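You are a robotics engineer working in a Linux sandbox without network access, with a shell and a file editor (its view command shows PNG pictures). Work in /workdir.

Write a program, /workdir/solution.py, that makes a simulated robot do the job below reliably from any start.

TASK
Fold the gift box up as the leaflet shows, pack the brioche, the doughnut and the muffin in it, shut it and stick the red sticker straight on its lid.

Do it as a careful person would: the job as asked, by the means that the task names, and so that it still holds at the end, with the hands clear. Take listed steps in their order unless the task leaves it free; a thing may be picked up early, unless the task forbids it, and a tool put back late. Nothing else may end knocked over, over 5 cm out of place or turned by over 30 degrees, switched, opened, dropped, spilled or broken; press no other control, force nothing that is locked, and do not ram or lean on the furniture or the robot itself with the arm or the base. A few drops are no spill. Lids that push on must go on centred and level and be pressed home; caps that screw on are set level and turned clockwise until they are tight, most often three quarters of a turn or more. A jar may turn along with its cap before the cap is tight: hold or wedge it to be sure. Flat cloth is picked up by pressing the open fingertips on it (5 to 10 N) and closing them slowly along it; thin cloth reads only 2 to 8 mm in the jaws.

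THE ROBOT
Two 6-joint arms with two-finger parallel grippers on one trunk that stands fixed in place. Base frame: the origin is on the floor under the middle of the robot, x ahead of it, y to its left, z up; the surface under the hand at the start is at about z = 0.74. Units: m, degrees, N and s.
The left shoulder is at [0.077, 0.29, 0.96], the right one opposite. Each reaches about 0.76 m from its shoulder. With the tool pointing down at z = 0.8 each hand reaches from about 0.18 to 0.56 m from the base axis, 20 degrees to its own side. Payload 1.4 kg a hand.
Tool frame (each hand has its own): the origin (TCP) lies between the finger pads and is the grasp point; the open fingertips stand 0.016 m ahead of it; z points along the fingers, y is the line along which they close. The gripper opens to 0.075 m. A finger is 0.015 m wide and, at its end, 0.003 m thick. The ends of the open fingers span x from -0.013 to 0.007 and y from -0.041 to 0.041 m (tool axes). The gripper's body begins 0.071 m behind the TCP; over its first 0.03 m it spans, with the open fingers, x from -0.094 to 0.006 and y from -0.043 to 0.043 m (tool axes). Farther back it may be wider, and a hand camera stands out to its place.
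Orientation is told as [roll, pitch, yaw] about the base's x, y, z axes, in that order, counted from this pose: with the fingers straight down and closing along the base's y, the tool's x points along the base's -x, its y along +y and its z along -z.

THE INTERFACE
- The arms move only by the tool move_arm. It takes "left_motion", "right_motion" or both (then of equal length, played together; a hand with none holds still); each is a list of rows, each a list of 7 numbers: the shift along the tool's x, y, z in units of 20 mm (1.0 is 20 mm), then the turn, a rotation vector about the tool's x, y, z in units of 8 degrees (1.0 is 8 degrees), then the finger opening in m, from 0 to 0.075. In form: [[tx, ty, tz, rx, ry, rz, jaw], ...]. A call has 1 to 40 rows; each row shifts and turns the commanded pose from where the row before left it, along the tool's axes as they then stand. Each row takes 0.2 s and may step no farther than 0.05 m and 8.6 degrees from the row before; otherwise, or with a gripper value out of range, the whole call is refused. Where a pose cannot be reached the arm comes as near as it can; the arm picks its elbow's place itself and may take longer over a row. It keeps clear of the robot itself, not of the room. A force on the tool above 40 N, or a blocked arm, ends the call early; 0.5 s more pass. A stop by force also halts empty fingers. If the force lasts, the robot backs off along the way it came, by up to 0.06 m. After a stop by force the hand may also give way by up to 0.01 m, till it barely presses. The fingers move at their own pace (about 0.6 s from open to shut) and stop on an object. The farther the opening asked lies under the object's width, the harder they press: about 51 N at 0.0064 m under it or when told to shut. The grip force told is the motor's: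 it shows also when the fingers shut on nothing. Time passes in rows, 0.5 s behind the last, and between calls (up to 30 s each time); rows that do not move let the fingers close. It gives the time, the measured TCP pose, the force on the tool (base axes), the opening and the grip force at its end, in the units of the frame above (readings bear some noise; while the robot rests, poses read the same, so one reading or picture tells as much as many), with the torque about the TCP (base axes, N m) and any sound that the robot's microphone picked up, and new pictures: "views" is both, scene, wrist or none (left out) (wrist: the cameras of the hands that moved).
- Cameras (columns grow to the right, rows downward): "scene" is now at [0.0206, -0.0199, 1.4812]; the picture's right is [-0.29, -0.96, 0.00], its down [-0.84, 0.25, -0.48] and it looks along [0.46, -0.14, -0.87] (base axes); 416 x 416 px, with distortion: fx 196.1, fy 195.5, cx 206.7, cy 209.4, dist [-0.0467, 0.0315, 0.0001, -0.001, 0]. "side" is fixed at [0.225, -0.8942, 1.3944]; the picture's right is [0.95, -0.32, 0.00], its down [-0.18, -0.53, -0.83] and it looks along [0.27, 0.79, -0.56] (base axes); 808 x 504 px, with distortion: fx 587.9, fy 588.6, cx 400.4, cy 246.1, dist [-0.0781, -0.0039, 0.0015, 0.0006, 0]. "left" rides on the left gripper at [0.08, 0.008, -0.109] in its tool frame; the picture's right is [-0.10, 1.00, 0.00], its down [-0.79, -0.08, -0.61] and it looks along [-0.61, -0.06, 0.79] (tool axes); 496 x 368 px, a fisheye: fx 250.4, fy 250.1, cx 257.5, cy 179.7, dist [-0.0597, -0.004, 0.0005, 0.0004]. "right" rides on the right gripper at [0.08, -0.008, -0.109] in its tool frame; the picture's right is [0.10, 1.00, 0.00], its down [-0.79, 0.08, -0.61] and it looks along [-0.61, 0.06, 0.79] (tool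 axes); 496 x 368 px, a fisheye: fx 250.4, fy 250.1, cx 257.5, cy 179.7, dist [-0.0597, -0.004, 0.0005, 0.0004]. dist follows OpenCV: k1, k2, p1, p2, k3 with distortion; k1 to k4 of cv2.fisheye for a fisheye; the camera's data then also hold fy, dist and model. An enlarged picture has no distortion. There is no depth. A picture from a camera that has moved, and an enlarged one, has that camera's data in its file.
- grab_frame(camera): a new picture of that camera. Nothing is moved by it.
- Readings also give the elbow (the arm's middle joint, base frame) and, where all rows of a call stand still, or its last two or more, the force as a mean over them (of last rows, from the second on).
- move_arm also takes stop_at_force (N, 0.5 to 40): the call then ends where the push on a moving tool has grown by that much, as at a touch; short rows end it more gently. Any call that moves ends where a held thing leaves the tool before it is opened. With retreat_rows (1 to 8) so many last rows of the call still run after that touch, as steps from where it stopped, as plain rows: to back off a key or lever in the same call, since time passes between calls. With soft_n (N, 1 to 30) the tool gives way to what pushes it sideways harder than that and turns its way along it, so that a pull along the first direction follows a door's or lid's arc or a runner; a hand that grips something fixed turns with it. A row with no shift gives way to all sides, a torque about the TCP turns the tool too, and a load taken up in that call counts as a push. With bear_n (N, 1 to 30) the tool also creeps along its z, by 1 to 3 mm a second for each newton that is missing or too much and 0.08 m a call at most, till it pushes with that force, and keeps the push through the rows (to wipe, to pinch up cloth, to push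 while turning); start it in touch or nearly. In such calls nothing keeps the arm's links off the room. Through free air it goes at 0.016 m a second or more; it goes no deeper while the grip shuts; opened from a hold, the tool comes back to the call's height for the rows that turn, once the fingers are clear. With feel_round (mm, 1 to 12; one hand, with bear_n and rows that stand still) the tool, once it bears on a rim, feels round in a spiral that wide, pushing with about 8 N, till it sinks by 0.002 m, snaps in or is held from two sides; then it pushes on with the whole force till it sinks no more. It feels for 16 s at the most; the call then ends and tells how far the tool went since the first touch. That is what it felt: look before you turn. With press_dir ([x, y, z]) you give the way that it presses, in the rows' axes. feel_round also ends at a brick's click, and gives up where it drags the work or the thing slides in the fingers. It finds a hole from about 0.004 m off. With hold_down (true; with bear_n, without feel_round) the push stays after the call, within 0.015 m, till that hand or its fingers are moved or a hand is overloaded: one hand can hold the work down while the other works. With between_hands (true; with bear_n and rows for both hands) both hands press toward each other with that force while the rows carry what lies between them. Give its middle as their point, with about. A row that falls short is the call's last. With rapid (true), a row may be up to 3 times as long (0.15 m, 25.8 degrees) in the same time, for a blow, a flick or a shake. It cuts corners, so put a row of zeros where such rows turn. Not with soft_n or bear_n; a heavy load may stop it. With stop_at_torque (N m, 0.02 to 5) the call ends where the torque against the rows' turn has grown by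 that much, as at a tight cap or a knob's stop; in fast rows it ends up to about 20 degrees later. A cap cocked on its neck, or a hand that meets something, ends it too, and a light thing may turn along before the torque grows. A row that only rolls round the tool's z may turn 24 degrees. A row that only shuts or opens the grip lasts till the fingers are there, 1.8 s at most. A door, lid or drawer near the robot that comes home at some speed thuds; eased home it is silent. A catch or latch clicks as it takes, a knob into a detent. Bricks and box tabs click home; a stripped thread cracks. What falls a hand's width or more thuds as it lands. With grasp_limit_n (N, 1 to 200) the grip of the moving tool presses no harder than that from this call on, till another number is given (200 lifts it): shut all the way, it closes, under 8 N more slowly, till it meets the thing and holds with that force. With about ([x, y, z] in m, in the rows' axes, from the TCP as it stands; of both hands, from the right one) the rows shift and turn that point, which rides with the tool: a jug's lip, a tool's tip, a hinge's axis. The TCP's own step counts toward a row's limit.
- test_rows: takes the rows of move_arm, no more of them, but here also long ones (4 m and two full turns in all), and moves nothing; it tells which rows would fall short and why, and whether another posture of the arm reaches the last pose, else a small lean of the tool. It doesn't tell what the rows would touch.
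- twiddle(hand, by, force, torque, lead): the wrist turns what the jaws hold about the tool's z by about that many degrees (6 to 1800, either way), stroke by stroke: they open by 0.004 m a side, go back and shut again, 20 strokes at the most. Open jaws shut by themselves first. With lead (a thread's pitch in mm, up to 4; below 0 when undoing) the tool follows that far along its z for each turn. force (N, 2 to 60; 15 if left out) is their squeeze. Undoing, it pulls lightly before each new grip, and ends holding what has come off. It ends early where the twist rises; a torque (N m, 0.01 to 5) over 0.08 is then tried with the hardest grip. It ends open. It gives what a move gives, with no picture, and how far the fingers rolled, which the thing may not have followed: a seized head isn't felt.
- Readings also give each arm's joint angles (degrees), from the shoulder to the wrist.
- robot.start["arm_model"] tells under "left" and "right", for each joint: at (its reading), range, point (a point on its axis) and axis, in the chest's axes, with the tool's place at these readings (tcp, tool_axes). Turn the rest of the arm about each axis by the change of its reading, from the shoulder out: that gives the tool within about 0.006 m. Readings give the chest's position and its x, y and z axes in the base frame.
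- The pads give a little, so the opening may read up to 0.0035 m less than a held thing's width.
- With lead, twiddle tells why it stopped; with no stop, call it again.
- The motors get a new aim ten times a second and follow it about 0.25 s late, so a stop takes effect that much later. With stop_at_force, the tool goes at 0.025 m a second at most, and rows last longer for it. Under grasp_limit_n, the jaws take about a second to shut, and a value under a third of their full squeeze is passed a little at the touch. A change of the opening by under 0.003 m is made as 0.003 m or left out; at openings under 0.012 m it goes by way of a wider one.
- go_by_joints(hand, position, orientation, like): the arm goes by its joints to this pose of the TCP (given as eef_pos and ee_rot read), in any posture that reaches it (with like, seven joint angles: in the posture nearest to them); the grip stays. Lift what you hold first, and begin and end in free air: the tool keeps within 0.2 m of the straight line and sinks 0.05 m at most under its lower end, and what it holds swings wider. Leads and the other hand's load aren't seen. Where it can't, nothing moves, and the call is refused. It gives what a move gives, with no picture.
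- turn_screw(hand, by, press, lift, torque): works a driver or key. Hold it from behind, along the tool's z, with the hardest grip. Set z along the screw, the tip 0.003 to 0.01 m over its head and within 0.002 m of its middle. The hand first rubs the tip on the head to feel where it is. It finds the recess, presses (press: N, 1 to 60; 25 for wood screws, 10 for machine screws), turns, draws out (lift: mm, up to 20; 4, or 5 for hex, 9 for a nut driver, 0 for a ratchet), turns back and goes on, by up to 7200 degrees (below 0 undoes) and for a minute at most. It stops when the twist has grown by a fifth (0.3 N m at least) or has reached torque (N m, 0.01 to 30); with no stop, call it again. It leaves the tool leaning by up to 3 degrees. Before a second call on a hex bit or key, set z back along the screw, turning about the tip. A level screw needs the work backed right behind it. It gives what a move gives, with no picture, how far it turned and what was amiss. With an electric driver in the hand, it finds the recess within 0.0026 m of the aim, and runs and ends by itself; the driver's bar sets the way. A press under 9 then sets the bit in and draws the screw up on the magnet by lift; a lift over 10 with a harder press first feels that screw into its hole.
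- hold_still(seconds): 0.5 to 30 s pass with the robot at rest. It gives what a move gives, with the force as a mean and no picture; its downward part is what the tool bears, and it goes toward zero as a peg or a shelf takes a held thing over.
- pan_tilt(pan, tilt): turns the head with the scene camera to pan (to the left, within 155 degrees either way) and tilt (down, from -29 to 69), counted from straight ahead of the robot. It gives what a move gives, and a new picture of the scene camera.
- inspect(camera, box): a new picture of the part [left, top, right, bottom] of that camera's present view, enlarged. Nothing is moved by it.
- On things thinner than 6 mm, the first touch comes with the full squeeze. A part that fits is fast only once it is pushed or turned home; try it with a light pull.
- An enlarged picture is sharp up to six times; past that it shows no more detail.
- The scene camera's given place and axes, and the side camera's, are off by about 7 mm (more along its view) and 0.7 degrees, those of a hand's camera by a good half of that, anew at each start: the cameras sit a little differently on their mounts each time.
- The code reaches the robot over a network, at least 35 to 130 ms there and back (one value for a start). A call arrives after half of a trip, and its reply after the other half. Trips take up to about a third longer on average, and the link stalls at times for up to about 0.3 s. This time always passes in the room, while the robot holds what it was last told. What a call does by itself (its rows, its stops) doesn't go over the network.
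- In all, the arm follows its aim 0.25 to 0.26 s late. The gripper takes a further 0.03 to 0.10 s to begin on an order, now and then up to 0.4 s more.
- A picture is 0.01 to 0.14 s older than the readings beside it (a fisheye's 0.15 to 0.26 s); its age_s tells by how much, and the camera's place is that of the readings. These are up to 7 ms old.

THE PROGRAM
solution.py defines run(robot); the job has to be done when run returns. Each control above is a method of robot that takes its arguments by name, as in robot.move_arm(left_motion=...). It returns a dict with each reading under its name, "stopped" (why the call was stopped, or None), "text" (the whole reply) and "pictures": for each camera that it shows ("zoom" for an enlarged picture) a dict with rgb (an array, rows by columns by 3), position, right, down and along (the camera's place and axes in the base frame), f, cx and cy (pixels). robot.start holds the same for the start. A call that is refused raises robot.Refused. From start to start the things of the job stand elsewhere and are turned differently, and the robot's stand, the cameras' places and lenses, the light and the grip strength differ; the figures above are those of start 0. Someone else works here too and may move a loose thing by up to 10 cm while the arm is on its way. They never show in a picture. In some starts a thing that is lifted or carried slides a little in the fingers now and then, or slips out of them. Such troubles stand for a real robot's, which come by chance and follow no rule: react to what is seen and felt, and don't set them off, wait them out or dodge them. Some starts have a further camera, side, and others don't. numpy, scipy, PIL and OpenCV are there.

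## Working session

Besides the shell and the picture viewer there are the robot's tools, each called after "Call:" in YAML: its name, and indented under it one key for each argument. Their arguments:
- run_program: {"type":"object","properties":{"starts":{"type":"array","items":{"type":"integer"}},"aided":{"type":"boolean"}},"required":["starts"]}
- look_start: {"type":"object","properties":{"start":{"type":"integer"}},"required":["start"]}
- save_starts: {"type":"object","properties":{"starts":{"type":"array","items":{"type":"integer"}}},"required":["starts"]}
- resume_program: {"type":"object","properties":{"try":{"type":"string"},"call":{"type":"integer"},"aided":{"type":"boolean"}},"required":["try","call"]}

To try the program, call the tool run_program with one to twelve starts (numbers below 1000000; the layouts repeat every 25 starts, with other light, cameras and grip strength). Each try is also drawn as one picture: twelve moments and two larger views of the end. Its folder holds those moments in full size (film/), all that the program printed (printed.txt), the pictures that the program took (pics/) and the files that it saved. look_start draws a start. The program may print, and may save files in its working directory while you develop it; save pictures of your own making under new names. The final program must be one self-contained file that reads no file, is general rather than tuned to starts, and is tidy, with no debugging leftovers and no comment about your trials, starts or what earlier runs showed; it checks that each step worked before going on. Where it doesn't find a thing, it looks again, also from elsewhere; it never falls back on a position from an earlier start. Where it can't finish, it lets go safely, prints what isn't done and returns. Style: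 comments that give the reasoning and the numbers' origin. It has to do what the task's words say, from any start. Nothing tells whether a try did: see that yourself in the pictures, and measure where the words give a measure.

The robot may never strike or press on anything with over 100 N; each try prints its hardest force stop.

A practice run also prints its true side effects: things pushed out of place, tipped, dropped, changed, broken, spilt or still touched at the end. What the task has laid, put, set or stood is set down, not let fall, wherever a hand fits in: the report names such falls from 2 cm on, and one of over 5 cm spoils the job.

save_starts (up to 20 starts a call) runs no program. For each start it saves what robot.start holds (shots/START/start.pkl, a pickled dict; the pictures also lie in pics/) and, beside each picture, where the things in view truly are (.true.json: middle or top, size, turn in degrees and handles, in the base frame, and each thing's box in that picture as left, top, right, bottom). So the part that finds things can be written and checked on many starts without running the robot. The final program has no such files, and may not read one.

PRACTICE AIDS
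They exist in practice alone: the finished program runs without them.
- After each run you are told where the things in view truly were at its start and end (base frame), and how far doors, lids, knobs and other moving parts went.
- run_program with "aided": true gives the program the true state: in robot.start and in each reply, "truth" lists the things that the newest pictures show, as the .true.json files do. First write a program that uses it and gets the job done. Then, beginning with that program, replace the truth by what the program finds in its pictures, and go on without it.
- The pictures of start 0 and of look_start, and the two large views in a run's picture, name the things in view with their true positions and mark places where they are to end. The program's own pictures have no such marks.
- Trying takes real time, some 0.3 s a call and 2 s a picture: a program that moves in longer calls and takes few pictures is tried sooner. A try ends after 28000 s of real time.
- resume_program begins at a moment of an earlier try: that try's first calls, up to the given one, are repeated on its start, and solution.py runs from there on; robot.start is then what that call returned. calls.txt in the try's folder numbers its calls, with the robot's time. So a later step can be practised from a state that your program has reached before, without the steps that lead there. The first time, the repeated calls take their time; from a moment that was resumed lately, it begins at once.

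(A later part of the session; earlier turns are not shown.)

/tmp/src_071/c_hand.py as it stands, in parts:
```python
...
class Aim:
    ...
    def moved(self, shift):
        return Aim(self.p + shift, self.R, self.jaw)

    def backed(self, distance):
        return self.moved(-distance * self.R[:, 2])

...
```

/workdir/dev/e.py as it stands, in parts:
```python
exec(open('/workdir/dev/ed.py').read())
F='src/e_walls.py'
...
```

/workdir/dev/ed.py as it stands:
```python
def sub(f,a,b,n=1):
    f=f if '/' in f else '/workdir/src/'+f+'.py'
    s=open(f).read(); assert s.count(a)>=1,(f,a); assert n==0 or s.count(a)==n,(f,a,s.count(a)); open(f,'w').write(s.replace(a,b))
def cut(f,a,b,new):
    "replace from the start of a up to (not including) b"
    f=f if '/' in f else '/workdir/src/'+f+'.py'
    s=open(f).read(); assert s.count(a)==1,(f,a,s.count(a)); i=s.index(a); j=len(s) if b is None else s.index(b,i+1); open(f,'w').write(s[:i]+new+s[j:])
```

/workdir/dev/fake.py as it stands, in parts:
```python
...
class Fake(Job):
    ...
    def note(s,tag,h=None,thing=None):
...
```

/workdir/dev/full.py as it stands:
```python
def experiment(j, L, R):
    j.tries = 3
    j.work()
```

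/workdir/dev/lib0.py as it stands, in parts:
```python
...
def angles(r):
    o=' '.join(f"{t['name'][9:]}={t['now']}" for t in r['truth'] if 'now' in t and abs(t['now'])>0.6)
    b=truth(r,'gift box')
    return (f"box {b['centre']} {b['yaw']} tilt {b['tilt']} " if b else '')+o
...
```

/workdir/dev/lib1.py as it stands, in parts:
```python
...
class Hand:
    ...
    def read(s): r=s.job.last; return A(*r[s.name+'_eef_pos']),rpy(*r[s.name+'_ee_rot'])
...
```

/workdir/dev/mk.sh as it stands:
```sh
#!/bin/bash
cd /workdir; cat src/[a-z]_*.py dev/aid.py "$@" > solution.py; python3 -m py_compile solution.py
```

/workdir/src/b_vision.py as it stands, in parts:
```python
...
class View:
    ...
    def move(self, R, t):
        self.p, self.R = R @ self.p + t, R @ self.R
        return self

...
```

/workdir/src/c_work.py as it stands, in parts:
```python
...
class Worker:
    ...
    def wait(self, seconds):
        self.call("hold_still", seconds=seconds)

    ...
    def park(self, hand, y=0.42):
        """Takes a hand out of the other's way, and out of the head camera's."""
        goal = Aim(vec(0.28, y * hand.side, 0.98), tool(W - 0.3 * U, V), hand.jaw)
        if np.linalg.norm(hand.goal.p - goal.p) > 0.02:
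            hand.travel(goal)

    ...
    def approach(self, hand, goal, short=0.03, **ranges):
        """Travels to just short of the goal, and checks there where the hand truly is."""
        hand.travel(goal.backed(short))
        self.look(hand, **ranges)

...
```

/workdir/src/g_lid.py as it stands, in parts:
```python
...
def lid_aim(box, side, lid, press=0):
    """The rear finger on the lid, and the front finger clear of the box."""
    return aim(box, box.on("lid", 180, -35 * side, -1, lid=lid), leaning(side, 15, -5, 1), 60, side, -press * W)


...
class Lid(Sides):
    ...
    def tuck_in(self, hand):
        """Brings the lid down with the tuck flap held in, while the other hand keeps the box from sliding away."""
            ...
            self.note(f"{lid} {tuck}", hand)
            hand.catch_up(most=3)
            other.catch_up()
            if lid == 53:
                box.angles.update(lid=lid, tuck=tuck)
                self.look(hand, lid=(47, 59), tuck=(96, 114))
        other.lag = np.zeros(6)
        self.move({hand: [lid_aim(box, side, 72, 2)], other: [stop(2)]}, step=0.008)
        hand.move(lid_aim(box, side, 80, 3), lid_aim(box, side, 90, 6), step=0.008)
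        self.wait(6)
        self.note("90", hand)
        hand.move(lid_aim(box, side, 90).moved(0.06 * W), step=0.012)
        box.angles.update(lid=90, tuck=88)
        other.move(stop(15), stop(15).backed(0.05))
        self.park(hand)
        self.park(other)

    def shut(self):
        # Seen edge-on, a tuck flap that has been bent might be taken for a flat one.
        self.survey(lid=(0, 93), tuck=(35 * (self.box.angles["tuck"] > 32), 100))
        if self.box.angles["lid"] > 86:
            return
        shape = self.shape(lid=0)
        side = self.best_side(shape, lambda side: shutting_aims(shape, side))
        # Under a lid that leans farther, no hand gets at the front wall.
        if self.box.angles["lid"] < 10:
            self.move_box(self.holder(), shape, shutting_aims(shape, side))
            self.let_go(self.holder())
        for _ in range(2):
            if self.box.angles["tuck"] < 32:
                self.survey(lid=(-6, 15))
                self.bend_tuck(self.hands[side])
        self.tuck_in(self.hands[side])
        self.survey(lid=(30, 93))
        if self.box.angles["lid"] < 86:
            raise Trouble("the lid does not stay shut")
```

```bash
tail -n +33 /tmp/bash_jobs.1000/4371b1642b95/stdout | sed 's/cpu [0-9]* //; s/layout //; s/, travel//g' | cut -c1-260
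```

```text
 1 656s pm 3 slides 3 costs 1:5.4 1:0.1 2:6.6 2:0.1 3:0.1 3:5.7 3:4.9 3:4.9 3:5.6 3:4.9 3:5.4 3:5.3 4:4.6 4:4.6 5:4.2 5:0.0 6:6.5 7:6.5 7:0.1 bad {(things, r, label, take_sticker): -1} 
 2 712s pm 6 slides 4 costs 1:6.7 1:0.1 2:24.2 2:8.1 2:1.9 3:4.4 3:0.1 3:2.8 3:0.1 3:8.2 3:1.8 3:4.6 3:5.2 4:4.8 4:4.8 5:4.3 5:0.0 6:6.2 7:7.6 7:0.0 bad {(things, l, build_side, fold_ear): -3, (things, r, label, take_sticker): -12, (things, r, take_sticker, gr
 3 679s pm 6 slides 2 costs 1:6.0 1:0.2 2:18.5 2:0.1 3:5.5 3:5.5 3:5.1 3:5.1 3:5.2 3:7.9 3:2.9 3:2.0 4:5.1 4:5.1 5:0.0 5:4.6 6:4.6 7:3.5 bad {(things, r, label, take_sticker): -2} 
 4 639s pm 3 slides 3 costs 1:5.1 1:0.0 2:5.6 2:0.0 3:6.3 3:5.1 3:5.5 3:5.8 3:8.8 3:1.6 3:4.9 3:5.5 4:4.8 4:4.8 5:0.0 5:3.8 6:8.1 7:5.3 7:0.0 bad {(things, r, label, take_sticker): -2} 
 5 672s pm 4 slides 3 costs 1:6.5 1:0.2 2:9.0 2:2.2 3:5.1 3:5.9 3:5.1 3:4.9 3:6.4 3:6.6 3:5.4 3:5.5 4:4.8 4:4.8 5:0.0 5:4.2 6:7.2 7:5.6 7:0.0 bad {(things, r, label, take_sticker): -1} 
 6 668s pm 6 slides 3 costs 1:13.8 1:0.0 2:4.6 2:0.0 3:6.2 3:6.9 3:1.6 3:1.6 3:8.4 3:1.8 3:6.9 3:0.5 4:4.8 4:4.8 5:0.0 5:4.3 6:6.3 7:4.5 7:0.0 bad {(things, r, roll_side, lift_flap): -8, (things, r, label, take_sticker): -1, (arm, r, label, place_sticker): -5}
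 7 648s pm 3 slides 3 costs 1:5.2 1:0.2 2:6.8 2:0.1 3:5.6 3:5.5 3:5.4 3:5.3 3:5.9 3:5.7 3:0.0 3:10.1 4:4.8 4:4.8 5:0.3 5:0.3 6:8.1 7:4.5 7:0.0 bad {(things, r, label, take_sticker): -1, (arm, r, label, place_sticker): -5} 
 8 640s pm 3 slides 3 costs 1:4.9 1:0.1 2:7.5 2:4.5 2:0.0 3:5.7 3:6.1 3:5.2 3:5.5 3:5.9 3:4.5 3:0.0 3:9.1 4:5.2 4:5.2 5:0.0 5:0.0 6:4.0 7:0.0 bad {(things, r, roll_side, lift_flap): -9, (things, r, label, take_sticker): -1} 
 9 666s pm 4 slides 3 costs 1:8.4 1:2.2 2:6.2 2:0.2 3:4.9 3:4.9 3:4.9 3:4.9 3:6.1 3:6.4 3:5.5 3:6.0 4:5.1 4:5.1 5:0.0 5:4.2 6:7.5 7:5.4 7:0.0 bad {(things, r, label, take_sticker): -1} 
 10 673s pm 6 slides 3 costs 1:7.8 1:0.0 2:6.5 2:0.8 3:7.4 3:2.3 3:2.3 3:2.3 3:6.1 3:5.3 3:1.7 3:0.1 4:5.1 4:5.1 5:1.1 5:0.0 6:6.5 7:4.4 7:0.0 bad {(things, r, label, take_sticker): -1, (arm, r, label, place_sticker): -6} 
 11 633s pm 3 slides 2 costs 1:5.9 1:0.0 2:5.5 2:0.1 3:6.4 3:5.9 3:0.4 3:0.4 3:5.6 3:8.6 3:5.8 3:6.8 4:5.7 4:5.7 5:0.2 5:0.0 6:11.3 7:2.8 bad {(things, r, label, take_sticker): -3, (arm, r, label, place_sticker): 0} 
 12 716s pm 8 slides 3 costs 1:19.5 1:2.9 2:28.9 2:6.6 3:4.4 3:0.1 3:1.7 3:0.1 3:6.9 3:0.2 3:7.6 3:2.7 4:4.7 4:4.7 5:4.6 5:0.9 6:6.0 7:4.4 7:0.0 bad {(things, l, take, grip): -8, (things, l, put_aside, set_down): -3, (things, l, pack, take): 0, (things, r, lab
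 13 624s pm 3 slides 2 costs 1:0.2 2:5.5 2:0.1 3:6.4 3:8.3 3:5.5 3:8.0 3:6.5 3:6.4 3:5.2 3:5.2 4:4.9 4:4.9 5:0.0 5:0.0 6:7.7 7:5.4 7:0.0 bad {(things, r, label, take_sticker): -1} 
 14 608s pm 3 slides 1 costs 1:2.8 2:3.6 3:6.3 3:6.4 3:4.9 3:4.9 3:5.2 3:8.0 3:2.2 3:2.2 4:5.1 4:5.1 5:4.3 5:0.0 6:6.3 7:4.4 7:0.0 bad {(things, r, label, take_sticker): -1, (arm, r, label, place_sticker): -6} 
 15 663s pm 4 slides 3 costs 1:4.5 1:0.0 2:6.3 2:0.0 3:7.3 3:3.3 3:4.9 3:13.1 3:5.5 3:6.0 3:5.1 3:5.2 4:5.0 4:5.0 5:0.3 5:4.3 6:11.9 7:5.4 7:0.1 bad {(things, r, label, take_sticker): -1} 
 16 634s pm 3 slides 3 costs 1:4.7 1:0.0 2:4.7 2:0.0 3:5.3 3:6.4 3:5.3 3:5.9 3:6.4 3:5.8 3:5.5 3:5.5 4:4.9 4:4.9 5:3.5 5:0.4 6:7.9 7:5.4 7:0.0 bad {(things, r, label, take_sticker): -1} 
 17 684s pm 6 slides 3 costs 1:6.6 1:0.0 2:6.6 2:0.2 3:7.5 3:0.2 3:6.1 3:0.8 3:5.2 3:6.6 3:5.2 3:6.0 4:4.6 4:4.6 5:0.0 5:0.0 6:7.5 7:4.5 7:0.0 bad {(things, r, label, take_sticker): -1, (arm, r, label, place_sticker): -5} 
 18 625s pm 3 slides 2 costs 1:0.0 2:5.6 2:0.0 3:4.9 3:6.4 3:1.3 3:1.3 3:5.3 3:4.9 3:5.5 3:5.8 4:4.9 4:4.9 5:4.2 5:0.0 6:6.5 7:5.0 7:0.0 bad {(things, r, label, take_sticker): -1, (arm, r, label, place_sticker): -6} 
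 19 685s pm 6 slides 3 costs 1:6.7 1:0.3 2:21.4 2:0.3 3:0.0 3:5.9 3:5.4 3:5.4 3:6.9 3:0.4 3:5.7 3:0.3 4:4.6 4:4.6 5:0.0 5:4.3 6:7.2 7:5.4 7:0.0 bad {(things, r, label, take_sticker): -1} 
 20 667s pm 6 slides 2 costs 1:8.7 2:14.8 2:4.7 2:0.4 3:4.4 3:0.1 3:1.7 3:0.1 3:5.2 3:5.0 3:4.9 3:4.9 4:4.6 4:4.6 5:0.0 5:0.0 6:4.0 7:2.7 bad {(things, r, label, take_sticker): -2} 
 21 626s pm 3 slides 2 costs 1:6.0 1:0.0 2:4.9 2:0.0 3:6.0 3:6.2 3:5.4 3:5.4 3:4.9 3:7.3 3:2.1 3:2.1 4:4.6 4:4.6 5:4.5 5:0.0 6:11.0 7:2.8 bad {(things, r, label, take_sticker): -3, (arm, r, label, place_sticker): 0} 
 22 643s pm 4 slides 2 costs 1:7.3 1:0.2 2:5.2 2:0.0 3:6.1 3:5.8 3:5.2 3:5.2 3:5.2 3:0.0 3:0.0 3:8.4 4:5.1 4:5.1 5:0.0 5:4.6 6:11.0 7:2.3 bad {(things, r, label, take_sticker): -1, (arm, r, label, place_sticker): -5} 
 23 701s pm 6 slides 4 costs 1:8.6 2:10.3 2:8.0 2:5.6 2:0.0 3:4.8 3:0.1 3:1.7 3:0.1 3:5.2 3:7.6 3:5.8 3:6.5 4:5.1 4:5.1 5:0.0 5:3.6 6:8.2 7:4.7 7:0.0 bad {(things, r, bend_back, grasp_front): 0, (things, r, pinch, grip): 0, (things, r, raise_back, bend_back): 
 24 705s pm 6 slides 3 costs 1:8.0 1:3.7 2:6.0 2:0.0 3:7.8 3:0.3 3:0.7 3:0.3 3:6.4 3:4.6 3:4.8 3:7.0 4:5.1 4:5.1 5:1.0 5:0.0 6:21.0 7:4.9 7:0.0 bad {(things, r, label, take_sticker): -1} 
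```

```bash
cd /workdir && cat > /tmp/p6.py <<'E'
exec(open('/workdir/dev/ed.py').read())
cut('g_lid','''        hand.move(lid_aim(box, side, 80, 3), lid_aim(box, side, 90, 6), step=0.008)''','''    def shut(self):''','''        self.press_lid(hand)
        other.move(stop(15), stop(15).backed(0.05))
        self.park(other)

    def press_lid(self, hand):
        """The longer the lid is held down, the less its crease pulls it open again."""
        box, side = self.box, hand.side
        hand.move(lid_aim(box, side, 80, 3), lid_aim(box, side, 90, 6), step=0.008)
        self.wait(6)
        self.note("90", hand)
        hand.move(lid_aim(box, side, 90).moved(0.06 * W), step=0.012)
        box.angles.update(lid=90, tuck=88)
        self.park(hand)

''')
sub('g_lid','''        self.tuck_in(self.hands[side])
''','''        if self.box.angles["lid"] < 72:
            self.tuck_in(self.hands[side])
        else:
            # Only a tuck flap that is inside keeps the lid so low.
            self.approach(self.hands[side], lid_aim(self.box, side, self.box.angles["lid"]))
            self.press_lid(self.hands[side])
''')
E
python3 /tmp/p6.py && dev/mk.sh dev/full.py
```

```text
(no output)
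```

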